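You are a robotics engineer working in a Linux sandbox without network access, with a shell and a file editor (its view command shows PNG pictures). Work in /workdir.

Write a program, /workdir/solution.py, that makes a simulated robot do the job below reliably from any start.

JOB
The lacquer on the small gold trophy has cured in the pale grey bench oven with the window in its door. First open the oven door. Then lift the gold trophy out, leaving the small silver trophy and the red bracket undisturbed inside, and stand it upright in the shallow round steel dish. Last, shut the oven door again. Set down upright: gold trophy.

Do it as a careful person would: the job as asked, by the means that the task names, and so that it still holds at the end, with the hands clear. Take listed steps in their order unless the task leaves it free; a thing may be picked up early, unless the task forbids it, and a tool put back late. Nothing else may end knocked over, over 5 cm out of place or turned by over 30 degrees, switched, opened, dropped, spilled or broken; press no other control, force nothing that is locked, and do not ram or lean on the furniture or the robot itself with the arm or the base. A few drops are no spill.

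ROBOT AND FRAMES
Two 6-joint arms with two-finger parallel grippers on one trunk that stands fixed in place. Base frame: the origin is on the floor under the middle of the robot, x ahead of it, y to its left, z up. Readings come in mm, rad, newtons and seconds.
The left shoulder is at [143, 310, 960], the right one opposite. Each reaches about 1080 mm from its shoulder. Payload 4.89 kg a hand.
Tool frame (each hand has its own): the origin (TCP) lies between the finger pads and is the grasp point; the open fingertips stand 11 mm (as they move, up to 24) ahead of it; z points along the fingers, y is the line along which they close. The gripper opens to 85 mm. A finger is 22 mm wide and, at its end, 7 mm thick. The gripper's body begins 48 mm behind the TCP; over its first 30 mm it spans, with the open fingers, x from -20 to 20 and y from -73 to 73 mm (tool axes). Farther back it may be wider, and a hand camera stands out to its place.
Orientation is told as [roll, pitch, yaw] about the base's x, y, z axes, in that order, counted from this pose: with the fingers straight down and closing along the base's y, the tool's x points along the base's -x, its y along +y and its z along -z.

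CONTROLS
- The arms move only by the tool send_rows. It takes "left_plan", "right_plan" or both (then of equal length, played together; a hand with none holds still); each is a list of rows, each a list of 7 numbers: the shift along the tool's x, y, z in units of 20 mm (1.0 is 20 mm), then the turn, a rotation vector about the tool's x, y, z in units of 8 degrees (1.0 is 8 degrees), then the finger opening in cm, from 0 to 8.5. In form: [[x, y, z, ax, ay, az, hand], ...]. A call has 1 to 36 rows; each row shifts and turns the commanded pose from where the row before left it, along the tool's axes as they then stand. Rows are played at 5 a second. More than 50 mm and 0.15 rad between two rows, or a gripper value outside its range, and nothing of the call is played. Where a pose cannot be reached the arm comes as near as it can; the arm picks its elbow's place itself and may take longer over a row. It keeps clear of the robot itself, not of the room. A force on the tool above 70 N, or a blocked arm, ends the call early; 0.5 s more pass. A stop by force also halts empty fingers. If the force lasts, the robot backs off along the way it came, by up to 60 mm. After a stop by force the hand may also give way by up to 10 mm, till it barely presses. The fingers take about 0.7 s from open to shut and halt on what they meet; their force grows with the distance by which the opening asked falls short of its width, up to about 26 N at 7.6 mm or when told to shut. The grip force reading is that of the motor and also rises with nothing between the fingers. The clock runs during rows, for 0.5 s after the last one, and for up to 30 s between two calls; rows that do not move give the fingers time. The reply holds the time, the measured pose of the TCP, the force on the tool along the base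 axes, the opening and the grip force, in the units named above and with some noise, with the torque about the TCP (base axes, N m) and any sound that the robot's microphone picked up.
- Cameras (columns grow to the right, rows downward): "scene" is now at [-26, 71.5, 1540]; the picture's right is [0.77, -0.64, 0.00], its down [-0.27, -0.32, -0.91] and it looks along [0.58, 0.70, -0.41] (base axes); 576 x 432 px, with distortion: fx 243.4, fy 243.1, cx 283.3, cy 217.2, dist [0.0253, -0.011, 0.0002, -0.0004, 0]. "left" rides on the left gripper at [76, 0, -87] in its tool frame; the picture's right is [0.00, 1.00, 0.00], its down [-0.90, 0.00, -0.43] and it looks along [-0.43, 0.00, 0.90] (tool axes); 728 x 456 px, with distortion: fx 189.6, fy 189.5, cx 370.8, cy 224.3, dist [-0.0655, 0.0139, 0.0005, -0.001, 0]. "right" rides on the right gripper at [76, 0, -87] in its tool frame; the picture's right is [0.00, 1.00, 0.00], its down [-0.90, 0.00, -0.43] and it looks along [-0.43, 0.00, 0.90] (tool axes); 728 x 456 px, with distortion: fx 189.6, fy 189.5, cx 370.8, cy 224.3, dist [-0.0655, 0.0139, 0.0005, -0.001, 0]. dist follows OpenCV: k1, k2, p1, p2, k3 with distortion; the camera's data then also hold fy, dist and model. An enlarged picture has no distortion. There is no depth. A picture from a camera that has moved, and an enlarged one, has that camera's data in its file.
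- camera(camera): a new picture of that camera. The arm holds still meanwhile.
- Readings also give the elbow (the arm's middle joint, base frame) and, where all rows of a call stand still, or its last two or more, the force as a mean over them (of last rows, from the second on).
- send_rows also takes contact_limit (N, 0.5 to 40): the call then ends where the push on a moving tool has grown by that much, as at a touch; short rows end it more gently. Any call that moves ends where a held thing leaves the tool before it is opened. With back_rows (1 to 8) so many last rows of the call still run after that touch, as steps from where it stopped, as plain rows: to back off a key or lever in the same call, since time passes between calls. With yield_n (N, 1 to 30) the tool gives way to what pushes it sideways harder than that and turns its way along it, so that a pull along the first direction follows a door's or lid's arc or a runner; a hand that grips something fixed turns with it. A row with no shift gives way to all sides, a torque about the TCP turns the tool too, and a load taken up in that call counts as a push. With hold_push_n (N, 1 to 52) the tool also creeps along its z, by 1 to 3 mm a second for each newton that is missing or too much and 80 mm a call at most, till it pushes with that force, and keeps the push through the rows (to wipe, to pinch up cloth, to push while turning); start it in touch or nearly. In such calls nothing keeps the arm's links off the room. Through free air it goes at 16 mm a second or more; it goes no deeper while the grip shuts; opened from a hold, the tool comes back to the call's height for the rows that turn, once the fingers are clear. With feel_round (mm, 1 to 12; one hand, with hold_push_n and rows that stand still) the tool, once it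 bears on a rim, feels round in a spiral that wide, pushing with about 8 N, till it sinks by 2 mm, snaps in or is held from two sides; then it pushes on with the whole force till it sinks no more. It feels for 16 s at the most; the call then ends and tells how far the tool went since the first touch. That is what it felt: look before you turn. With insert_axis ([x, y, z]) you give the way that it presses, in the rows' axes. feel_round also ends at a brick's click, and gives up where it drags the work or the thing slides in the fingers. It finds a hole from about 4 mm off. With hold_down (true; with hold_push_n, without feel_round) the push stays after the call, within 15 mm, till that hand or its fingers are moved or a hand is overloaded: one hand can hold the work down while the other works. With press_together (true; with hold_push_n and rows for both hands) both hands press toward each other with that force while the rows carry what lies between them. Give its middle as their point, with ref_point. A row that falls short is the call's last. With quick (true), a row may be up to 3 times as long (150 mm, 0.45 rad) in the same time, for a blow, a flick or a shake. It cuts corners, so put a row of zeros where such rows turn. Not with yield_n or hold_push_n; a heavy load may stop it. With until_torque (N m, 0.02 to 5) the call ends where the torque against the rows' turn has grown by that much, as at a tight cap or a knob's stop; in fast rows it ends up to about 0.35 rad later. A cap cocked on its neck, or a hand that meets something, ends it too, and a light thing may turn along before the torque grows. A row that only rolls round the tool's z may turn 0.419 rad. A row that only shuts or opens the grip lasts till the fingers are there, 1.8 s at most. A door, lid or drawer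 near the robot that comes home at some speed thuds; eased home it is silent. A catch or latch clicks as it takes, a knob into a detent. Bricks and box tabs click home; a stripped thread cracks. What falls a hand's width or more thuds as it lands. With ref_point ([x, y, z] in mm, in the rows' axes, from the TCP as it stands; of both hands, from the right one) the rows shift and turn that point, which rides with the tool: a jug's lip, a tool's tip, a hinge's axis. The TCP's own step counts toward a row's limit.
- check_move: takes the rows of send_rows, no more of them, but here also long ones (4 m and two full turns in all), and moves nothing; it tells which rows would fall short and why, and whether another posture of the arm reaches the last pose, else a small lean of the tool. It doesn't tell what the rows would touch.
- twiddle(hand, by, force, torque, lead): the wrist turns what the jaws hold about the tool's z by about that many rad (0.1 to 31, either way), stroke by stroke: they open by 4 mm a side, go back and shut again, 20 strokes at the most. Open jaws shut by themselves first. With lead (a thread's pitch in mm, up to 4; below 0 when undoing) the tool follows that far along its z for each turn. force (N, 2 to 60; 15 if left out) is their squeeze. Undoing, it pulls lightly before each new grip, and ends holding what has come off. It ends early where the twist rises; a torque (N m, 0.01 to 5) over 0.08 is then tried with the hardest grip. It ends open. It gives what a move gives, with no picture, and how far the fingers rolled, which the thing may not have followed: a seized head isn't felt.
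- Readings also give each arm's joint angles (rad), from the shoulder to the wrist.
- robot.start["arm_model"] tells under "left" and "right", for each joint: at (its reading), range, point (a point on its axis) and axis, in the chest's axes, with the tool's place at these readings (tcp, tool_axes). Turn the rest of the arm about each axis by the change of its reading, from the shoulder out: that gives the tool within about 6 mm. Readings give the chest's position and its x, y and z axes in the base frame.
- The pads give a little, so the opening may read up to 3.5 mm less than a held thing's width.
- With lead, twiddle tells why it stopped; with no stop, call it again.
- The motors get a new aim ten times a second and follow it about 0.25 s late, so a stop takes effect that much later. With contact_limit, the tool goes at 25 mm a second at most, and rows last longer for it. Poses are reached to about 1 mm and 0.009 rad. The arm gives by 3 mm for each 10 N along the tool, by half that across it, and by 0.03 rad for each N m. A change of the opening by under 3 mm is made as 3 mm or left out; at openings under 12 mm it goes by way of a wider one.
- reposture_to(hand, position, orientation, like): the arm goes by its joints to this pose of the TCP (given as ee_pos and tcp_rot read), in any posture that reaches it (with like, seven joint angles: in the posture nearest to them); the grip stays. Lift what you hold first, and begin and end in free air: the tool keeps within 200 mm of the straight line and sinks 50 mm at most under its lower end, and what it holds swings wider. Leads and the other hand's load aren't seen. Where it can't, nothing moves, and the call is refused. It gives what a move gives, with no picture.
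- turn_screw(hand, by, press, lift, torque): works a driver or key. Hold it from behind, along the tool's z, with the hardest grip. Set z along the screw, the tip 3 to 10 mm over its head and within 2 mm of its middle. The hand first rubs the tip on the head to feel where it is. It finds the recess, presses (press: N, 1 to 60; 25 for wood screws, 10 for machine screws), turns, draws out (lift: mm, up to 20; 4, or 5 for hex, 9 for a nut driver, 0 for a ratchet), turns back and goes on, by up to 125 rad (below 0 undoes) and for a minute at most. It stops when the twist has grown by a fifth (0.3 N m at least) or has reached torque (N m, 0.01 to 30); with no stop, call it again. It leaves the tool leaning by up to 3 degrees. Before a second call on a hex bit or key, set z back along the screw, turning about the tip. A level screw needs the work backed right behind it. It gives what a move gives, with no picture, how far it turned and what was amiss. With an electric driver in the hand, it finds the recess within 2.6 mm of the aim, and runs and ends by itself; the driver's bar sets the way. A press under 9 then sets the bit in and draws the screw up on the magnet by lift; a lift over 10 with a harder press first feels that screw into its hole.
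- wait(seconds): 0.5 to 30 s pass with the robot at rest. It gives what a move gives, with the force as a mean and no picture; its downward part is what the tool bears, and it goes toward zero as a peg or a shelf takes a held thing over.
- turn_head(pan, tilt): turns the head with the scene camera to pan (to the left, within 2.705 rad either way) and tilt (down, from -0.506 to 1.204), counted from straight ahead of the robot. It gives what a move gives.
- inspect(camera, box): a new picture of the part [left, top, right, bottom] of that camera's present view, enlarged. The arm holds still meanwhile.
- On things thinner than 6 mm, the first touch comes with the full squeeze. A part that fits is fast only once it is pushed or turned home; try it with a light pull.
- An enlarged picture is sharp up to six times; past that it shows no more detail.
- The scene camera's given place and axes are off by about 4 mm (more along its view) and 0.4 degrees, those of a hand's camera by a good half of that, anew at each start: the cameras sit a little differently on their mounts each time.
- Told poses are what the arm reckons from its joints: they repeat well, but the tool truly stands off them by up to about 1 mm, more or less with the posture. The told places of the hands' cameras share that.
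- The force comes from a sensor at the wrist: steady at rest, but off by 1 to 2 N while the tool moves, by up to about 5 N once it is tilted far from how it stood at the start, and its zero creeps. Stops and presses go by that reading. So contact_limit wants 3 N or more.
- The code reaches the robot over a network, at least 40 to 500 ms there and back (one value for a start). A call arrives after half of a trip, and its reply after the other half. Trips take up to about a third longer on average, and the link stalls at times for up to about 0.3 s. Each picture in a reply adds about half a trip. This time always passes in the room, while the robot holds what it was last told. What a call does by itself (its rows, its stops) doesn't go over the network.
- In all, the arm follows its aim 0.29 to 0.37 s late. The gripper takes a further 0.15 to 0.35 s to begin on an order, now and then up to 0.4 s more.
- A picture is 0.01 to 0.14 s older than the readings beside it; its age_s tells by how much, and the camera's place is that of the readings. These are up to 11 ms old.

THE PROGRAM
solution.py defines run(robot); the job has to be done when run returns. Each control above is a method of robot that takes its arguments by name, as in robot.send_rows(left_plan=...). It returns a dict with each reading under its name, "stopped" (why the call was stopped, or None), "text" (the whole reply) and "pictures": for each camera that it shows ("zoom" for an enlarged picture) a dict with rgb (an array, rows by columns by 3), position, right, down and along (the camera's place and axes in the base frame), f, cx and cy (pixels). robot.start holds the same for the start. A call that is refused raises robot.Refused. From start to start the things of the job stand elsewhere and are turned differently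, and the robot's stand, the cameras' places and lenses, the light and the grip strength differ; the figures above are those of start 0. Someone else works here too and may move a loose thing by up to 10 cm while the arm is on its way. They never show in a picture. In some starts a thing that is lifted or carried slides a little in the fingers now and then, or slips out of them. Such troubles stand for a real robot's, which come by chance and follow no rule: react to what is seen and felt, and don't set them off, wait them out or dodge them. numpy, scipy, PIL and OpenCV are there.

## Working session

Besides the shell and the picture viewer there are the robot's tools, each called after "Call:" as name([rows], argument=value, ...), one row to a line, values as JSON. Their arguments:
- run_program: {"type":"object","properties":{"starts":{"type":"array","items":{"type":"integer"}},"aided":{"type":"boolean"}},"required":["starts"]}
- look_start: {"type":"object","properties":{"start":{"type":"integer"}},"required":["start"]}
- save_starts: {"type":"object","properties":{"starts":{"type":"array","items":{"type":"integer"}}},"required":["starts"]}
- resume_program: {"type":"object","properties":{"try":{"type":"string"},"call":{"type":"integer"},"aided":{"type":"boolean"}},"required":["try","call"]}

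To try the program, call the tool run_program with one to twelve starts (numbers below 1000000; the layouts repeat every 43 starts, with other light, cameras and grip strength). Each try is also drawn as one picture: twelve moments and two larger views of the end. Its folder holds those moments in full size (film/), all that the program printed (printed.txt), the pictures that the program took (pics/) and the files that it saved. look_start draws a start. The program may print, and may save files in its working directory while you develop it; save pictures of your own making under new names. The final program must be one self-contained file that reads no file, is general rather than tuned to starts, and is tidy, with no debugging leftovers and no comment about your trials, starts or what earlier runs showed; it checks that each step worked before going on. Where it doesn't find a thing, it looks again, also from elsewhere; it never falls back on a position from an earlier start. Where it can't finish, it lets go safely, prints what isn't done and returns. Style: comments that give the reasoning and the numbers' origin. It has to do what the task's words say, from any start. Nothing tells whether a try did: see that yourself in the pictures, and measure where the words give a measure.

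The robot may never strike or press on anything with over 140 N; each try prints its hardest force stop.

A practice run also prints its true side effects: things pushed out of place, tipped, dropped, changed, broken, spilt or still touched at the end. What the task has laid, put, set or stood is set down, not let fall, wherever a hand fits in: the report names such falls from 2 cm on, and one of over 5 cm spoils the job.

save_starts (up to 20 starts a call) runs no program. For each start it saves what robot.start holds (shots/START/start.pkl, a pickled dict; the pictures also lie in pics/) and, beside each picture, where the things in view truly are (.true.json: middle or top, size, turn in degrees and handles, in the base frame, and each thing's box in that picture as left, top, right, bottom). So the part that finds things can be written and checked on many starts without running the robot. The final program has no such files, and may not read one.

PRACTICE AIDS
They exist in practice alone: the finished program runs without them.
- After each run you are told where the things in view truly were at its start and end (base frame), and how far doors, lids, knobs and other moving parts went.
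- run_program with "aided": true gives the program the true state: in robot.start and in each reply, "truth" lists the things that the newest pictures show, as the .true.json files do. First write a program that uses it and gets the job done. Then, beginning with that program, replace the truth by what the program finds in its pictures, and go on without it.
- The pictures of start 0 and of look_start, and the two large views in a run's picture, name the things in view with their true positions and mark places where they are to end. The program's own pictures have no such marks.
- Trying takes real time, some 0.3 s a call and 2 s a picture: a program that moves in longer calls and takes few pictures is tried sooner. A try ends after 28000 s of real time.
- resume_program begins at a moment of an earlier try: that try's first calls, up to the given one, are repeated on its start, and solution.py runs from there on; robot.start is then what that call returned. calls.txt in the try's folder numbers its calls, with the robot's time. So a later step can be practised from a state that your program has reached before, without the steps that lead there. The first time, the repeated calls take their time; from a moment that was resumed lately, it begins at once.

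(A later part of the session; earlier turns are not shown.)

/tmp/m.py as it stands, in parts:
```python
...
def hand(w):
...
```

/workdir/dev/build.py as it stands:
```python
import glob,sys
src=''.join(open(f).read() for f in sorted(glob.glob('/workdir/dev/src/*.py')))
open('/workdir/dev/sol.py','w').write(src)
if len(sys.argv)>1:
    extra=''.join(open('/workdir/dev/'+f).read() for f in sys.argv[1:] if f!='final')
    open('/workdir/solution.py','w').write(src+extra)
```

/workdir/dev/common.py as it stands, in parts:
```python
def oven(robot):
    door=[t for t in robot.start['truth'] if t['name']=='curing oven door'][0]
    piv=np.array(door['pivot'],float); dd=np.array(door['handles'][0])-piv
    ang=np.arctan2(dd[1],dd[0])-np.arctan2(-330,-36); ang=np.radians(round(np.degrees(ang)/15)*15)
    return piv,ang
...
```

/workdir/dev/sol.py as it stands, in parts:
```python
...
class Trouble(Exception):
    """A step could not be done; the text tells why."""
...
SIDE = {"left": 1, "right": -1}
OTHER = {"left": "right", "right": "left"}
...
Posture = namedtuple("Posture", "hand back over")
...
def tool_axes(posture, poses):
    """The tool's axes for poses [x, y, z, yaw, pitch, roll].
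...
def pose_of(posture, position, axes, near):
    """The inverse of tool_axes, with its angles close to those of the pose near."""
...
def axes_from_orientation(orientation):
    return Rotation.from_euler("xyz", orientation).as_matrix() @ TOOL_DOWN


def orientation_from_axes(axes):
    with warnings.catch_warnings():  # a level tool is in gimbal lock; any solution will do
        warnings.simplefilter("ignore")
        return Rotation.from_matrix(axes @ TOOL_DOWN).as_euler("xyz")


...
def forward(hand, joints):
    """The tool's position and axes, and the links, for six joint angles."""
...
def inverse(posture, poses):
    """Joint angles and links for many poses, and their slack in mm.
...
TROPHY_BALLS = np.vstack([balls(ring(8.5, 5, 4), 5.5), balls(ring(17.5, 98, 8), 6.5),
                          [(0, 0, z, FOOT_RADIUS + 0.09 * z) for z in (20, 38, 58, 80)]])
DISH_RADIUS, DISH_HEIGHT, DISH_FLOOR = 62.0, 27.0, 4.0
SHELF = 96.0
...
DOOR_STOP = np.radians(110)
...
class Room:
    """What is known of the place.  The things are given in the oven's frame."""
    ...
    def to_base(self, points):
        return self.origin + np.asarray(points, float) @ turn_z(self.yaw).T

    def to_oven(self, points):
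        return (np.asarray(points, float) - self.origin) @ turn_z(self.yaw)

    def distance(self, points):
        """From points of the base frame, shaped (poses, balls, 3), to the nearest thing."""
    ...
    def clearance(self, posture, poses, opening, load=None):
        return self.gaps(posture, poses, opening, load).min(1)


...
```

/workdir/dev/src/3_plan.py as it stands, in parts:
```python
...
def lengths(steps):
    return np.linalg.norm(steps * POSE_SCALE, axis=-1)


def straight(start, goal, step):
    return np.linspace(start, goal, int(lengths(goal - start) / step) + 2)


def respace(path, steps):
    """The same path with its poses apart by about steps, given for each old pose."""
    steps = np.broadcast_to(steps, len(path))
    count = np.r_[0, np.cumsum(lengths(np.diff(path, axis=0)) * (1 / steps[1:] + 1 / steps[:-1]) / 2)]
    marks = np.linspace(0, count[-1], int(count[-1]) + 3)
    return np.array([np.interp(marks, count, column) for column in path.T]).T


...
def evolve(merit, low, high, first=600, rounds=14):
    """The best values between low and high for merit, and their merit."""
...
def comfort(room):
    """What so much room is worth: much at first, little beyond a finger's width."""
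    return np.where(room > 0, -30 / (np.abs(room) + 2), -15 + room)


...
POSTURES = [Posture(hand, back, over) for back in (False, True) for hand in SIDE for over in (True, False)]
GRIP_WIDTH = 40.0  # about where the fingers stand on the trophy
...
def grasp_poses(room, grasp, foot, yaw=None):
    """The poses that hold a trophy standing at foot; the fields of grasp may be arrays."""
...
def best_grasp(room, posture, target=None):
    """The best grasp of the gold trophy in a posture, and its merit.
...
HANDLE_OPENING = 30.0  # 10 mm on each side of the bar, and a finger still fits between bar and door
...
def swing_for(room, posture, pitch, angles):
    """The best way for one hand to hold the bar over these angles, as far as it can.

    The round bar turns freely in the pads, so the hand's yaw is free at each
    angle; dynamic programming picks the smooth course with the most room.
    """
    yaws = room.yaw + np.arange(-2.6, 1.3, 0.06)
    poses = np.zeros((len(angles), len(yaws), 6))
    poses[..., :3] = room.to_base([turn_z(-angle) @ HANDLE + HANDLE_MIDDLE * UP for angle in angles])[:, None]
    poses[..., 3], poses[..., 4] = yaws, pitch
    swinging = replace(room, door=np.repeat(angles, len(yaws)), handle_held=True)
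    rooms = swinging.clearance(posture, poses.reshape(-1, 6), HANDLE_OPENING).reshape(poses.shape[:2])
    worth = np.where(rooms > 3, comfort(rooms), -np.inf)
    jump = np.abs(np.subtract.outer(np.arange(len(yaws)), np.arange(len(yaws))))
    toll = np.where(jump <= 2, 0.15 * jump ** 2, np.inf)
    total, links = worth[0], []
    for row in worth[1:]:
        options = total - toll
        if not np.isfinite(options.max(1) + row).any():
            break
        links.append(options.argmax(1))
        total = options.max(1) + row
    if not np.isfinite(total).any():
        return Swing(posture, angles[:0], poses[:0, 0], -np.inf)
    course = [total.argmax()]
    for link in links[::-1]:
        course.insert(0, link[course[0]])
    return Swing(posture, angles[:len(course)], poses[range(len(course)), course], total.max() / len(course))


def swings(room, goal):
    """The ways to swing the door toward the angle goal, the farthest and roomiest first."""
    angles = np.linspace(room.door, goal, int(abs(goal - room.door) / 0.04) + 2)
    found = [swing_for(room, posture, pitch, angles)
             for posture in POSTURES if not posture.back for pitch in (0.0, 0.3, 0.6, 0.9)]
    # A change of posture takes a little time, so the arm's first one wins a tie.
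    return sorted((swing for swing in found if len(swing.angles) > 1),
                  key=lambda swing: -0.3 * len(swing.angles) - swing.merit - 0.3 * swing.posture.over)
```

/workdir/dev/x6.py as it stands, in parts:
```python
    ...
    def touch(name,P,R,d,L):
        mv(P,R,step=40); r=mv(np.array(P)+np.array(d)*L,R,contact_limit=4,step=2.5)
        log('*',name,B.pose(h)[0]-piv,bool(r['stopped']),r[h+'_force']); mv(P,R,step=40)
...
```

```bash
cd /workdir/dev/src; python3 - <<'EOF'
s=open('3_plan.py').read()
s=s.replace("worth = np.where(rooms > 3, comfort(rooms), -np.inf)","worth = np.where(rooms > 3, comfort(rooms) - pitch, -np.inf)  # a level hand pulls best")
s=s.replace("- swing.merit - 0.3 * swing.posture.over)","- swing.merit + 0.3 * swing.posture.over)")
open('3_plan.py','w').write(s)
EOF
cat > 5_body.py <<'EOF'
# ---------------------------------------------------------------------------
# Driving the arms
# ---------------------------------------------------------------------------

def home_pose(posture):
    """A pose in free air, above the oven's height, from which an arm sets out."""
    side = SIDE[posture.hand]
    if posture.back:  # leaning backward the arm only reaches far out or high up
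        return np.array([640.0, 250.0 * side, 1500.0, -0.2 * side, 0.5, 0.0])
    return np.array([450.0, 270.0 * side, 1370.0, 0.0, 0.4, 0.0])


def home_joints(posture):
    return inverse(posture, home_pose(posture)[None])[0][0]


class Arm:
    """One arm.  Rows are steps from the pose last commanded, so that is kept here."""

    def __init__(self, body, hand):
        self.body, self.hand = body, hand
        self.posture = Posture(hand, False, False)  # as it stands at the start, fingers down
        self.opening = 85.0
        self.position, self.axes = self.measured()

    def reading(self, name):
        return self.body.reply[f"{self.hand}_{name}"]

    def measured(self):
        return np.array(self.reading("ee_pos"), float), axes_from_orientation(self.reading("tcp_rot"))

    def joints(self):
        return np.delete(self.reading("joint angles"), 2)  # the third of the seven never moves

    def width(self):
        return self.reading("gripper_width")

    def pose(self):
        near = [0, 0, 0, 0, 0, -SIDE[self.hand] * self.joints()[5]]
        return pose_of(self.posture, self.position, self.axes, near)

    def follow(self, path, opening=None, **options):
        """Go through these poses, one row each.  False if the arm was stopped on the way."""
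        if opening is not None:
            self.opening = float(opening)
        rows = []
        for position, axes in zip(path[:, :3], tool_axes(self.posture, path)):
            turn = Rotation.from_matrix(self.axes.T @ axes).as_rotvec(degrees=True)
            rows.append([*((position - self.position) @ self.axes / 20), *(turn / 8), self.opening / 10])
            self.position, self.axes = position, axes
        for part in np.array_split(rows, (len(rows) + 35) // 36):
            reply = self.body.call("send_rows", **{f"{self.hand}_plan": part.tolist()}, **options)
            if reply["stopped"] or "out of reach" in reply["text"]:
                self.position, self.axes = self.measured()  # the robot goes on from where it stopped
                return False
        return True

    def grip(self, opening):
        self.follow(np.tile(self.pose(), (3, 1)), opening)

    def reposture(self, joints):
        position, axes, _ = forward(self.hand, joints)
        self.body.call("reposture_to", hand=self.hand, position=position.tolist(),
                       orientation=orientation_from_axes(axes).tolist(), like=np.insert(joints, 2, 0).tolist())
        self.position, self.axes = position, axes
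        if np.abs(self.joints() - joints).max() > 0.2:
            raise Trouble(f"the {self.hand} arm did not take the posture asked")

    def change_posture(self, posture):
        """From its home pose in one posture to that in another."""
        if posture.back != self.posture.back:
            # Stand the arm upright, swing it round by the outside, away from the
            # head, and lean it over.  The wrist's joints keep their sense in this.
            leaned = Posture(self.hand, posture.back, not self.posture.over)
            start, goal = home_joints(self.posture), home_joints(leaned)
            front = goal if self.posture.back else start
            upright = [np.r_[q0, 0.0, 0.5, front[3:]] for q0 in (start[0], goal[0])]
            for a, b in zip([start, *upright], [*upright, goal]):
                for joints in np.linspace(a, b, int(np.abs(b - a).max() / 1.0) + 2)[1:]:
                    self.reposture(joints)
            self.posture = leaned
        if posture != self.posture:
            self.reposture(home_joints(posture))
            self.posture = posture


class Body:
    """The robot with its newest readings."""

    def __init__(self, robot):
        self.robot, self.reply = robot, robot.start
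        self.arms = {hand: Arm(self, hand) for hand in SIDE}

    def call(self, control, **arguments):
        try:
            self.reply = getattr(self.robot, control)(**arguments)
        except self.robot.Refused as refusal:
            raise Trouble(f"{control} was refused: {refusal}") from refusal
        return self.reply


EOF
cat > 6_job.py <<'EOF'
# ---------------------------------------------------------------------------
# The job
# ---------------------------------------------------------------------------

WIDE_OPEN = DOOR_STOP - np.radians(1)
# Places to stand the trophy between two grasps: the front of the shelf, and the bench before the oven.
RESTING_PLACES = ([(x, y, SHELF) for x in (62, 100, 140, 180) for y in (-180, -220, -140, -260, -100)]
                  + [(-70, -230, 0), (-70, -150, 0)])


def load_of(room, grasp):
    """The held trophy as balls in the tool's frame."""
    pose = grasp_poses(room, grasp, np.zeros(3))
    centres = (room.to_base(np.zeros(3)) + TROPHY_BALLS[:, :3] - pose[:3]) @ tool_axes(grasp.posture, pose)
    return np.c_[centres, TROPHY_BALLS[:, 3]]


class Job:
    def __init__(self, robot):
        self.body = Body(robot)
        self.arms = self.body.arms
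        self.room = None

    # -- moving --------------------------------------------------------------

    def now(self, **changes):
        """The room with the arms as they stand."""
        return replace(self.room, parked={hand: arm.joints() for hand, arm in self.arms.items()}, **changes)

    def path(self, posture, start, goal, opening, load=None):
        room = self.now(gold=None) if load is not None else self.now()
        return find_path(lambda poses: room.gaps(posture, poses, opening, load), start, goal)

    def drive(self, arm, path, load=None):
        """Follow a path; where there is little room, stop at the first touch."""
        room = self.now(gold=None)
        narrow = room.clearance(arm.posture, path[1:], arm.width(), load) < 8
        narrow = np.convolve(narrow, np.ones(5))[2:-2] > 0
        for part in np.split(np.arange(len(narrow)), np.flatnonzero(np.diff(narrow)) + 1):
            options = {"contact_limit": 9} if narrow[part[0]] else {}
            if not arm.follow(path[1:][part], **options):
                return False
        return True

    def go(self, arm, goal, load=None):
        for _ in range(3):
            if lengths(goal - arm.pose()) < 1:
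                return
            path = self.path(arm.posture, arm.pose(), goal, arm.width(), load)
            if path is None:
                raise Trouble(f"no free way for the {arm.hand} arm")
            if self.drive(arm, path, load):
                return
        raise Trouble(f"the {arm.hand} arm was stopped again and again")

    def park(self, arm):
        """Bring an arm home, leaning forward, where it is out of the other's way."""
        self.go(arm, home_pose(arm.posture))
        if arm.posture.back:
            arm.change_posture(Posture(arm.hand, False, not arm.posture.over))

    def take(self, posture):
        """The arm for this posture, ready in it, with the other arm parked."""
        self.park(self.arms[OTHER[posture.hand]])
        arm = self.arms[posture.hand]
        if arm.posture != posture:
            self.go(arm, home_pose(arm.posture))
            arm.change_posture(posture)
        return arm

    def raise_arms(self):
        """From the start pose straight up and in, then tip the hands toward the bench."""
        for arm in self.arms.values():
            home = home_pose(arm.posture)
            start = np.r_[arm.position, 0, np.pi / 2, 0]
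            above = np.r_[home[:3] + (-50, 0, 10), start[3:]]
            if not arm.follow(np.r_[straight(start, above, 30)[1:], straight(above, home, 30)[1:]]):
                raise Trouble(f"the {arm.hand} arm could not be raised")

    # -- the door ------------------------------------------------------------

    def at_home(self, **changes):
        """The room as it will be when each arm in turn finds the other parked."""
        parked = {hand: home_joints(arm.posture._replace(back=False)) for hand, arm in self.arms.items()}
        return replace(self.room, parked=parked, **changes)

    def swing_door(self, goal):
        """Take the handle, swing the door as far toward goal as one hand can, and let go."""
        options = swings(self.at_home(), goal)
        if not options:
            raise Trouble("the door's handle is out of reach")
        swing = options[0]
        arm = self.take(swing.posture)
        arm.grip(HANDLE_OPENING)
        self.go(arm, swing.poses[0])
        arm.grip(0)
        poses = swing.poses
        for _ in range(3):
            poses[1:-1, 3] = (poses[:-2, 3] + 2 * poses[1:-1, 3] + poses[2:, 3]) / 4
        path = respace(poses, np.interp(swing.angles, [0.03, 0.15], [2.5, 20]))
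        arm.follow(path[1:])
        self.room.door = swing.angles[-1]
        arm.grip(HANDLE_OPENING)
        return arm

    # -- the trophy ----------------------------------------------------------

    def set_down_pose(self, grasp, foot):
        """The pose with the most room in which this hold stands the trophy at foot, and that room."""
        poses = grasp_poses(self.room, grasp, foot, yaw=np.arange(-1.5, 1.5, 0.02))
        rooms = self.at_home(gold=None).clearance(grasp.posture, poses, max(grasp.opening, 52))
        best = np.argmax(np.minimum(rooms, 30) - 2 * np.abs(poses[:, 3] - self.room.yaw))
        return poses[best], rooms[best]

    def resting_places(self, grasp):
        """Places that this hold can reach and from which another grasp leads to the dish, best first."""
        room, found = self.at_home(gold=None), []
        for foot in np.array(RESTING_PLACES, float):
            around = room.to_base(foot + [[0, 0, 40], [0, 0, 80]])[None]
            if room.distance(around).min() < 39 or self.set_down_pose(grasp, foot)[1] < 5:
                continue
            there = replace(room, gold=foot)
            merit = max(best_grasp(there, posture, room.dish)[1] for posture in POSTURES if not posture.back)
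            found.append((merit, foot))
            if merit > -3.5 or len(found) == 6:
                break
        return [foot for merit, foot in sorted(found, key=lambda pair: -pair[0]) if merit > -12]

    def fetch_plans(self):
        """Ways to move the trophy, best first: a grasp and where to stand it."""
        room = self.at_home()

        def search(posture, target):
            found = best_grasp(room, posture, target)
            if -30 < found[1] < -4:  # near the limit it pays to search longer
                found = max([found] + [best_grasp(room, posture, target) for _ in range(3)], key=lambda pair: pair[1])
            return found

        options = [(*search(posture, room.dish), True) for posture in POSTURES if not posture.back]
        if max(merit for _, merit, _ in options) < -5:
            # Taking it twice is slower and gives more chances to go wrong, so it must gain something.
            for posture in POSTURES:
                grasp, merit = search(posture, None)
                options.append((grasp, merit - 3 - 0.7 * posture.back, False))
        for grasp, merit, direct in sorted(options, key=lambda option: -option[1]):
            pose = grasp_poses(room, grasp, room.gold)
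            if room.clearance(grasp.posture, pose[None], grasp.opening)[0] < 1.5:
                continue
            for foot in [room.dish] if direct else self.resting_places(grasp)[:2]:
                if self.set_down_pose(grasp, foot)[1] > 3:
                    yield grasp, foot, direct

    def carry_path(self, room, grasp, start, foot):
        """From the trophy's place, held, to just above foot; or None."""
        load = load_of(room, grasp)

        def gaps(poses):
            return replace(room, gold=None).gaps(grasp.posture, poses, GRIP_WIDTH, load)

        def raised(pose, least):
            offsets, _ = evolve(lambda d: np.minimum(gaps(pose + d).min(1), 9) - 0.1 * lengths(d),
                                [-5, -5, least, -0.02, -0.02, -0.02], [5, 5, least + 8, 0.02, 0.02, 0.02], 100, 4)
            return pose + offsets

        end = self.set_down_pose(grasp, foot)[0]
        above = end + [0, 0, DISH_HEIGHT + 10, 0, 0, 0] if foot is room.dish else raised(end, 5)
        path = find_path(gaps, raised(start, 5), above)
        return None if path is None else np.r_[straight(start, path[0], 3)[:-1], path]

    def fetch_once(self):
        room = self.at_home()
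        for grasp, foot, direct in self.fetch_plans():
            pose = grasp_poses(room, grasp, room.gold)
            way_in = find_path(lambda poses: room.gaps(grasp.posture, poses, grasp.opening), home_pose(grasp.posture), pose)
            way_out = None if way_in is None else self.carry_path(room, grasp, pose, foot)
            if way_out is not None:
                break
        else:
            raise Trouble("no hand can reach the gold trophy without disturbing something")
        arm = self.take(grasp.posture)
        arm.grip(grasp.opening)
        self.go(arm, pose)
        arm.grip(0)
        if not 28 < arm.width() < 50:
            raise Trouble("missed")
        load = load_of(self.room, grasp)
        if not self.drive(arm, way_out, load):
            raise Trouble("carry stopped")
        end = self.set_down_pose(grasp, foot)[0]
        near = end + [0, 0, 4, 0, 0, 0]
        arm.follow(straight(arm.pose(), near, 8)[1:])
        arm.follow(straight(near, end - [0, 0, 8, 0, 0, 0], 1)[1:], contact_limit=3)
        arm.grip(max(grasp.opening, 52))
        self.room.gold = np.array(foot)
        self.go(arm, home_pose(arm.posture))
        return direct

    def run(self):
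        self.raise_arms()
        self.find_oven()
        self.swing_door(WIDE_OPEN)
        try:
            for _ in range(3):
                self.survey()
                if self.fetch_once():
                    break
        except Trouble as trouble:
            print("NOT DONE:", trouble)
        self.park(self.swing_door(0.0))


def run(robot):
    Job(robot).run()
EOF
cd /workdir; cat > dev/logged.py <<'EOF'


# ---- development only: logging
import time as _time, json as _json
np.set_printoptions(precision=1,suppress=True,linewidth=170)
_LOG=open('log.txt','w')
def log(*a): print(*a,file=_LOG,flush=True)
def _nm(p): return p.hand[0].upper()+' B'[p.back]+'uo'[p.over]
def _gs(g): return '%s y%3.0f p%3.0f r%4.0f h%3.0f s%2.0f w%2.0f'%(_nm(g.posture),*np.degrees(g[1:4]),*g[4:7])
_N=[0]; _TRUTH={}
_call=Body.call
def _truth(r):
    tr=[t for t in r.get('truth',[]) if t['name']=='trophy']
    for t in r.get('truth',[]):
        if t['name']!='trophy': _TRUTH[t['name']]=t
    if len(tr)==2: _TRUTH['gold'],_TRUTH['silver']=tr
    elif len(tr)==1 and 'silver' in _TRUTH:
        _TRUTH['silver' if np.linalg.norm(np.subtract(tr[0]['centre'],_TRUTH['silver']['centre']))<20 else 'gold']=tr[0]
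def call(self,control,**a):
    r=_call(self,control,**a); _N[0]+=1; _truth(r)
    ex=[l for l in r['text'].split('\n') if not l.startswith(('left_','right_','chest','head','clock','stopped')) and 'joints allow' not in l]
    h='left' if 'left_plan' in a or a.get('hand')=='left' else 'right'
    if control in('send_rows','reposture_to'):
        log('  #%d %.0fs %s %s n%d %s'%(_N[0],r['clock'],h[0],control[:4],len(a.get(h+'_plan',[])),'cl' if 'contact_limit' in a else ''),np.array(r[h+'_ee_pos']),'F',r[h+'_force'],'w',r[h+'_gripper_width'],('STOP '+r['stopped'][:110]) if r['stopped'] else '',' | '.join(ex)[:220])
    return r
Body.call=call
def _wrap(cls,name,show):
    f=getattr(cls,name)
    def g(self,*a,**k):
        t=_time.process_time(); r=f(self,*a,**k); log(name,show(self,r,*a),'%.1fs'%(_time.process_time()-t)); return r
    setattr(cls,name,g)
_fp=find_path
def find_path(gaps,start,goal,*a,**k):
    t=_time.process_time(); p=_fp(gaps,start,goal,*a,**k); e=gaps(np.array([start,goal]))
    log(' path ends',e.min(1),e.argmin(1),None if p is None else 'n%d room %.1f'%(len(p),gaps(respace(p,3.)).min()),'%.1fs'%(_time.process_time()-t)); return p
_plans=Job.fetch_plans
def fetch_plans(self,*a):
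    for p in _plans(self,*a):
        log('PLAN',_gs(p[0]),*p[1:]); yield p
Job.fetch_plans=fetch_plans
EOF
cat > dev/aided.py <<'EOF'


def find_oven(self):
    _truth(self.body.robot.start)
    for c in ('scene','left','right'): self.body.call('camera',camera=c)
    door=_TRUTH['curing oven door']
    piv=np.array(door['pivot'],float); dd=np.array(door['handles'][0])-piv
    ang=np.arctan2(dd[1],dd[0])-np.arctan2(-330,-36); ang=np.radians(round(np.degrees(ang)/15)*15)
    self.room=Room(piv,ang); self.survey()
def survey(self):
    r=self.room; T=_TRUTH
    foot=lambda t: r.to_oven([*t['centre'][:2],t['foot_top_z'][0]])
    r.gold,r.silver=foot(T['gold']),foot(T['silver'])
    r.dish=foot(T['steel parts dish'])+[0,0,DISH_FLOOR]
    if 'powdered bracket' in T: r.bracket=np.r_[foot(T['powdered bracket'])[:2],np.radians(T['powdered bracket']['yaw'])-r.yaw]
    log('survey',r.gold,T['gold']['tilt'],r.silver,r.bracket,r.dish)
Job.find_oven,Job.survey=find_oven,survey
EOF
python3 dev/build.py logged.py aided.py
```

```text
(no output)
```

Call:
run_program(starts=[1,22], aided=true)

```text
start 1: the program crashed; ended at 9 s after 5 calls; force stops 0; side effects: none; picture: runs/024_start1/film.png
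truly, at the start (base frame, mm): curing oven door middle [815.0, 30.0, 1074.0], turned to 0.0 degrees (shut 0.0, open 110.0); trophy middle [884.0, -20.0, 1048.0], turned -155.0 degrees; steel parts dish middle [823.0, -395.0, 913.0], turned 85.0 degrees; trophy middle [1021.0, -70.0, 1048.0], turned 153.0 degrees; powdered bracket middle [999.0, 130.0, 1018.0], turned -60.0 degrees; curing oven heat dial middle [818.0, -225.0, 1100.0], turned to 0.0 degrees (shut 0.0, open 90.0)
truly, at the end (base frame, mm): curing oven door middle [815.0, 30.0, 1074.0], turned to 0.0 degrees (shut 0.0, open 110.0); trophy middle [884.0, -20.0, 1048.0], turned -155.0 degrees; steel parts dish middle [823.0, -395.0, 913.0], turned 85.0 degrees; trophy middle [1021.0, -70.0, 1048.0], turned 153.0 degrees; powdered bracket middle [999.0, 130.0, 1018.0], turned -60.0 degrees
truly, parts that move: curing oven door turns from 0 (shut) to 110 (open) degrees: 0 at the start, 0 to 0 on the way, 0 at the end; curing oven heat dial turns from 0 (shut) to 90 (open) degrees: 0 at the start, 0 to 0 on the way, 0 at the end
Traceback (most recent call last):
  File "solution.py", line 914, in run
    Job(robot).run()
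    ~~~~~~~~~~~~~~^^
  File "solution.py", line 902, in run
    self.swing_door(WIDE_OPEN)
    ~~~~~~~~~~~~~~~^^^^^^^^^^^
  File "solution.py", line 794, in swing_door
    arm = self.take(swing.posture)
  File "solution.py", line 765, in take
    self.park(self.arms[OTHER[posture.hand]])
    ~~~~~~~~~^^^^^^^^^^^^^^^^^^^^^^^^^^^^^^^^
  File "solution.py", line 759, in park
    self.go(arm, home_pose(arm.posture))
    ~~~~~~~^^^^^^^^^^^^^^^^^^^^^^^^^^^^^
  File "solution.py", line 748, in go
    if lengths(goal - arm.pose()) < 1:
                      ~~~~~~~~^^
  File "solution.py", line 639, in pose
    near = [0, 0, 0, 0, 0, -SIDE[self.hand] * self.joints()[5]]
                                              ~~~~~~~~~~~^^
  File "solution.py", line 633, in joints
    return np.delete(self.reading("joint angles"), 2)  # the third of the seven never moves
                     ~~~~~~~~~~~~^^^^^^^^^^^^^^^^
  File "solution.py", line 627, in reading
    return self.body.reply[f"{self.hand}_{name}"]
           ~~~~~~~~~~~~~~~^^^^^^^^^^^^^^^^^^^^^^^
KeyError: 'right_joint angles'

start 22: the program crashed; ended at 8 s after 5 calls; force stops 0; side effects: none; picture: runs/024_start22/film.png
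truly, at the start (base frame, mm): curing oven door middle [815.0, -21.0, 1074.0], turned to 0.0 degrees (shut 0.0, open 110.0); trophy middle [1046.0, 4.0, 1048.0], turned 143.0 degrees; steel parts dish middle [740.0, -293.0, 913.0], turned 65.0 degrees; trophy middle [978.0, -128.0, 1048.0], turned 36.0 degrees; powdered bracket middle [949.0, 25.0, 1018.0], turned 160.0 degrees; curing oven heat dial middle [818.0, -275.0, 1100.0], turned to 0.0 degrees (shut 0.0, open 90.0); curing oven start button middle [821.0, -250.0, 960.0], slid to -0.0 (shut 0.0, open 5.0); curing oven stop button middle [821.0, -300.0, 960.0], slid to -0.0 (shut 0.0, open 5.0)
truly, at the end (base frame, mm): curing oven door middle [815.0, -21.0, 1074.0], turned to 0.0 degrees (shut 0.0, open 110.0); trophy middle [1046.0, 4.0, 1048.0], turned 143.0 degrees; steel parts dish middle [740.0, -293.0, 913.0], turned 65.0 degrees; trophy middle [978.0, -128.0, 1048.0], turned 36.0 degrees; powdered bracket middle [949.0, 25.0, 1018.0], turned 160.0 degrees
truly, parts that move: curing oven door turns from 0 (shut) to 110 (open) degrees: 0 at the start, 0 to 0 on the way, 0 at the end; curing oven heat dial turns from 0 (shut) to 90 (open) degrees: 0 at the start, 0 to 0 on the way, 0 at the end; curing oven start button slides from 0 (shut) to 5 (open) mm: -0 at the start, -0 to -0 on the way, -0 at the end; curing oven stop button slides from 0 (shut) to 5 (open) mm: -0 at the start, -0 to -0 on the way, -0 at the end
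Traceback (most recent call last):
  File "solution.py", line 914, in run
    Job(robot).run()
    ~~~~~~~~~~~~~~^^
  File "solution.py", line 902, in run
    self.swing_door(WIDE_OPEN)
    ~~~~~~~~~~~~~~~^^^^^^^^^^^
  File "solution.py", line 794, in swing_door
    arm = self.take(swing.posture)
  File "solution.py", line 765, in take
    self.park(self.arms[OTHER[posture.hand]])
    ~~~~~~~~~^^^^^^^^^^^^^^^^^^^^^^^^^^^^^^^^
  File "solution.py", line 759, in park
    self.go(arm, home_pose(arm.posture))
    ~~~~~~~^^^^^^^^^^^^^^^^^^^^^^^^^^^^^
  File "solution.py", line 748, in go
    if lengths(goal - arm.pose()) < 1:
                      ~~~~~~~~^^
  File "solution.py", line 639, in pose
    near = [0, 0, 0, 0, 0, -SIDE[self.hand] * self.joints()[5]]
                                              ~~~~~~~~~~~^^
  File "solution.py", line 633, in joints
    return np.delete(self.reading("joint angles"), 2)  # the third of the seven never moves
                     ~~~~~~~~~~~~^^^^^^^^^^^^^^^^
  File "solution.py", line 627, in reading
    return self.body.reply[f"{self.hand}_{name}"]
           ~~~~~~~~~~~~~~~^^^^^^^^^^^^^^^^^^^^^^^
KeyError: 'right_joint angles'
```

```bash
cd /workdir; cat runs/024_start1/log.txt | cut -c1-250; echo; cat runs/024_start22/log.txt | cut -c1-250
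```

```text
  #1 4s l send n14  [ 449.7  270.1 1370.5] F [0.3, 0.0, 1.0] w 85.3  
  #2 8s r send n15  [ 450.5 -269.7 1370.7] F [-2.9, 1.2, -0.4] w 85.3  
survey [  81. -230.   96.] 0 [ 218. -280.   96.] [196. -80.  -1.] [  20. -605.    4.]

  #1 4s l send n15  [ 449.7  270.1 1370.9] F [-0.8, 0.0, 1.8] w 85.2  
  #2 8s r send n16  [ 449.3 -269.4 1370.1] F [0.6, 0.4, 1.1] w 85.2  
survey [ 243. -156.   96.] 0 [ 175. -288.   96.] [ 146.  -135.     2.8] [ -63. -453.    4.]
```

```bash
cd /workdir && ls dev dev/src runs | head -100 && cat dev/src/1_kin.py
```

```text
dev:
aided.py
build.py
cam.py
common.py
kin.py
layouts.json
layouts.py
lib0.py
logged.py
m1.py
m2.py
m3.py
model0.py
mont.py
off.py
ortho.py
sheet.py
sheet0.png
sheet1.png
sheet2.png
sol.py
src
study1.py
t1.py
t2.py
t3.py
t4.py
tab.py
v.png
x1.py
x10.py
x2.py
x3.py
x4.py
x5.py
x6.py
x7.py
x8.py
x9.py

dev/src:
1_kin.py
2_room.py
3_plan.py
5_body.py
6_job.py

runs:
002_start1
004_start1
005_start1
006_start0
006_start10
006_start26
007_start1
008_start1
009_start7
010_start7
011_start7
012_start7
013_start7
014_start7
015_start26
016_start3
017_start3
018_start3
019_start3
020_start5
021_start31
022_start12
023_start3
024_start1
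024_start22
"""Open the bench oven, stand the gold trophy in the steel dish, shut the oven.

The oven is narrow and its back lies near the end of the arms' reach, so no
fixed way of reaching in will do.  The program therefore

  * finds the oven and the loose things by fitting their outlines to pictures,
  * checks every move of the whole arm against a model of the place,
  * searches both arms and all their postures for the grasp with the most room,
  * and looks and feels after each step whether it did what it should.

Units are mm and rad.  The oven's frame has its origin on the bench under the
door's hinge, x into the oven, y to the left and z up.
"""
import warnings
from collections import namedtuple
from dataclasses import dataclass, field, replace

import cv2
import numpy as np
from scipy.optimize import least_squares
from scipy.spatial import cKDTree
from scipy.spatial.transform import Rotation

UP = np.array([0.0, 0.0, 1.0])
RANDOM = np.random.default_rng(0)


class Trouble(Exception):
    """A step could not be done; the text tells why."""


def dot(a, b):
    return (a * b).sum(-1)


def wrap(angle, middle=0.0):
    return (angle - middle + np.pi) % (2 * np.pi) - np.pi + middle


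def turn_z(angle):
    c, s = np.cos(angle), np.sin(angle)
    return np.array([[c, -s, 0.0], [s, c, 0.0], [0.0, 0.0, 1.0]])


def ring(radius, z, count):
    angles = np.arange(count) * 2 * np.pi / count
    return np.c_[radius * np.cos(angles), radius * np.sin(angles), np.full(count, float(z))]


# ---------------------------------------------------------------------------
# Kinematics.  Lengths and ranges are those of robot.start["arm_model"].
# ---------------------------------------------------------------------------

SIDE = {"left": 1, "right": -1}
OTHER = {"left": "right", "right": "left"}
UPPER_ARM, FOREARM, WRIST_1, WRIST_2, WRIST_3 = 425.0, 392.0, 127.0, 100.0, 242.0
WRIST_OFFSET = 134.0  # the wrist passes the first joint's axis at this distance
JOINT_RANGE = np.array([[-2.967, 2.967], [-1.658, 1.955], [0.035, 2.862],
                        [-1.152, 4.765], [-2.967, 2.967], [-3.054, 3.054]])
FULL_REACH = 816.5  # upper arm and forearm with the elbow at its end
TOOL_DOWN = np.diag([-1.0, 1.0, -1.0])  # the tool's axes at orientation [0, 0, 0]

# back: the arm leans backward over its shoulder, which puts its bulky first
# wrist joint on the other side of the hand.  over: the wrist stands above a
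# level hand, not below it.
Posture = namedtuple("Posture", "hand back over")


def arm_base(hand):
    return np.array([60.0, 420.0 * SIDE[hand], 960.0])


def tool_axes(posture, poses):
    """The tool's axes for poses [x, y, z, yaw, pitch, roll].

    The fingers point along yaw and downward by pitch.  At roll 0 the camera is
    on the side of the wrist, which is the middle of the last joint's range.
    """
    yaw, pitch = poses[..., 3], poses[..., 4]
    roll = poses[..., 5:6] + (0.0 if posture.over else np.pi)
    cy, sy, cp, sp = np.cos(yaw), np.sin(yaw), np.cos(pitch), np.sin(pitch)
    ahead = np.stack([cy * cp, sy * cp, -sp], -1)
    top = np.stack([cy * sp, sy * sp, cp], -1)
    right = np.stack([sy, -cy, 0 * sy], -1)
    cr, sr = np.cos(roll), np.sin(roll)
    return np.stack([cr * top + sr * right, cr * right - sr * top, ahead], -1)


def pose_of(posture, position, axes, near):
    """The inverse of tool_axes, with its angles close to those of the pose near."""
    ahead = axes[:, 2]
    yaw = wrap(np.arctan2(ahead[1], ahead[0]), near[3])
    pose = np.array([*position, yaw, -np.arcsin(ahead[2]), 0.0])
    top, right, _ = tool_axes(posture, pose).T
    pose[5] = wrap(np.arctan2(axes[:, 0] @ right, axes[:, 0] @ top), near[5])
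    return pose


def axes_from_orientation(orientation):
    return Rotation.from_euler("xyz", orientation).as_matrix() @ TOOL_DOWN


def orientation_from_axes(axes):
    with warnings.catch_warnings():  # a level tool is in gimbal lock; any solution will do
        warnings.simplefilter("ignore")
        return Rotation.from_matrix(axes @ TOOL_DOWN).as_euler("xyz")


# shoulder, elbow, wrist1, wrist2: joint centres.  out: the axis of the arm's
# parallel joints, from wrist2 toward wrist1.  neck: from wrist2 toward the tool.
Links = namedtuple("Links", "shoulder elbow wrist1 wrist2 out neck")


def forward(hand, joints):
    """The tool's position and axes, and the links, for six joint angles."""
    side, (q0, q1, q2, q3, q4, q5) = SIDE[hand], joints
    ahead, left, _ = turn_z(-side * q0).T
    out, base = side * left, arm_base(hand)
    elbow = base + (WRIST_1 - WRIST_OFFSET) * out + UPPER_ARM * (np.sin(q1) * ahead + np.cos(q1) * UP)
    wrist1 = elbow + FOREARM * (np.sin(q1 + q2) * ahead + np.cos(q1 + q2) * UP)
    neck = np.cos(q1 + q2 - q3) * ahead - np.sin(q1 + q2 - q3) * UP
    z = -out * np.cos(q4) - np.cross(neck, left) * np.sin(q4)
    x = Rotation.from_rotvec(-side * z * q5).apply(-neck)
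    links = Links(base, elbow, wrist1, wrist1 - WRIST_1 * out, out, neck)
    return links.wrist2 + WRIST_2 * neck + WRIST_3 * z, np.c_[x, np.cross(z, x), z], links


def inverse(posture, poses):
    """Joint angles and links for many poses, and their slack in mm.

    The slack is negative where a pose is out of reach, beyond a joint's range
    or so near a singularity that the joints would have to race.
    """
    side, base = SIDE[posture.hand], arm_base(posture.hand)
    x, _, z = np.moveaxis(tool_axes(posture, poses * [1, 1, 1, 1, 1, 0]), -1, 0)
    wrist3 = poses[:, :3] - WRIST_3 * z - base
    radius = np.hypot(wrist3[:, 0], wrist3[:, 1])
    skew = np.arcsin(np.minimum(WRIST_OFFSET / radius, 1))
    heading = wrap(np.arctan2(wrist3[:, 1], wrist3[:, 0]) + side * (np.pi - skew if posture.back else skew))
    ahead = np.c_[np.cos(heading), np.sin(heading), 0 * heading]
    left = np.c_[-ahead[:, 1], ahead[:, 0], 0 * heading]
    out = side * left
    q4 = np.arccos(np.clip(-dot(z, out), -0.9999, 0.9999)) * (1 if posture.over == posture.back else -1)
    neck = np.cross(z, left) / np.sin(q4)[:, None]
    wrist2 = wrist3 - WRIST_2 * neck
    reach = np.hypot(dot(wrist2, ahead), wrist2[:, 2])
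    q2 = np.arccos(np.clip((reach ** 2 - UPPER_ARM ** 2 - FOREARM ** 2) / (2 * UPPER_ARM * FOREARM), -1, 1))
    q1 = (np.arctan2(dot(wrist2, ahead), wrist2[:, 2])
          - np.arctan2(FOREARM * np.sin(q2), UPPER_ARM + FOREARM * np.cos(q2)))
    q3 = wrap(q1 + q2 - np.arctan2(-neck[:, 2], dot(neck, ahead)), JOINT_RANGE[3].mean())
    q5 = np.arctan2(side * dot(np.cross(neck, x), z), -dot(neck, x)) - side * poses[:, 5]
    joints = np.c_[-side * heading, q1, q2, q3, q4, q5]

    # An angle counts as the distance that it makes over 200 mm.  The stretched
    # elbow is covered by the reach, where 1 mm to spare is worth 2 mm of room.
    spare = np.minimum(joints - JOINT_RANGE[:, 0], JOINT_RANGE[:, 1] - joints)
    spare[:, 2] = JOINT_RANGE[2, 1] - q2
    slack = np.c_[2 * (FULL_REACH - reach), radius - WRIST_OFFSET - 10,
                  200 * spare, 200 * (np.abs(np.sin(q4)) - 0.15)]
    elbow = (base + (WRIST_1 - WRIST_OFFSET) * out
             + UPPER_ARM * (np.sin(q1)[:, None] * ahead + np.cos(q1)[:, None] * UP))
    return joints, Links(base, elbow, base + wrist2 + WRIST_1 * out, base + wrist2, out, neck), slack
```

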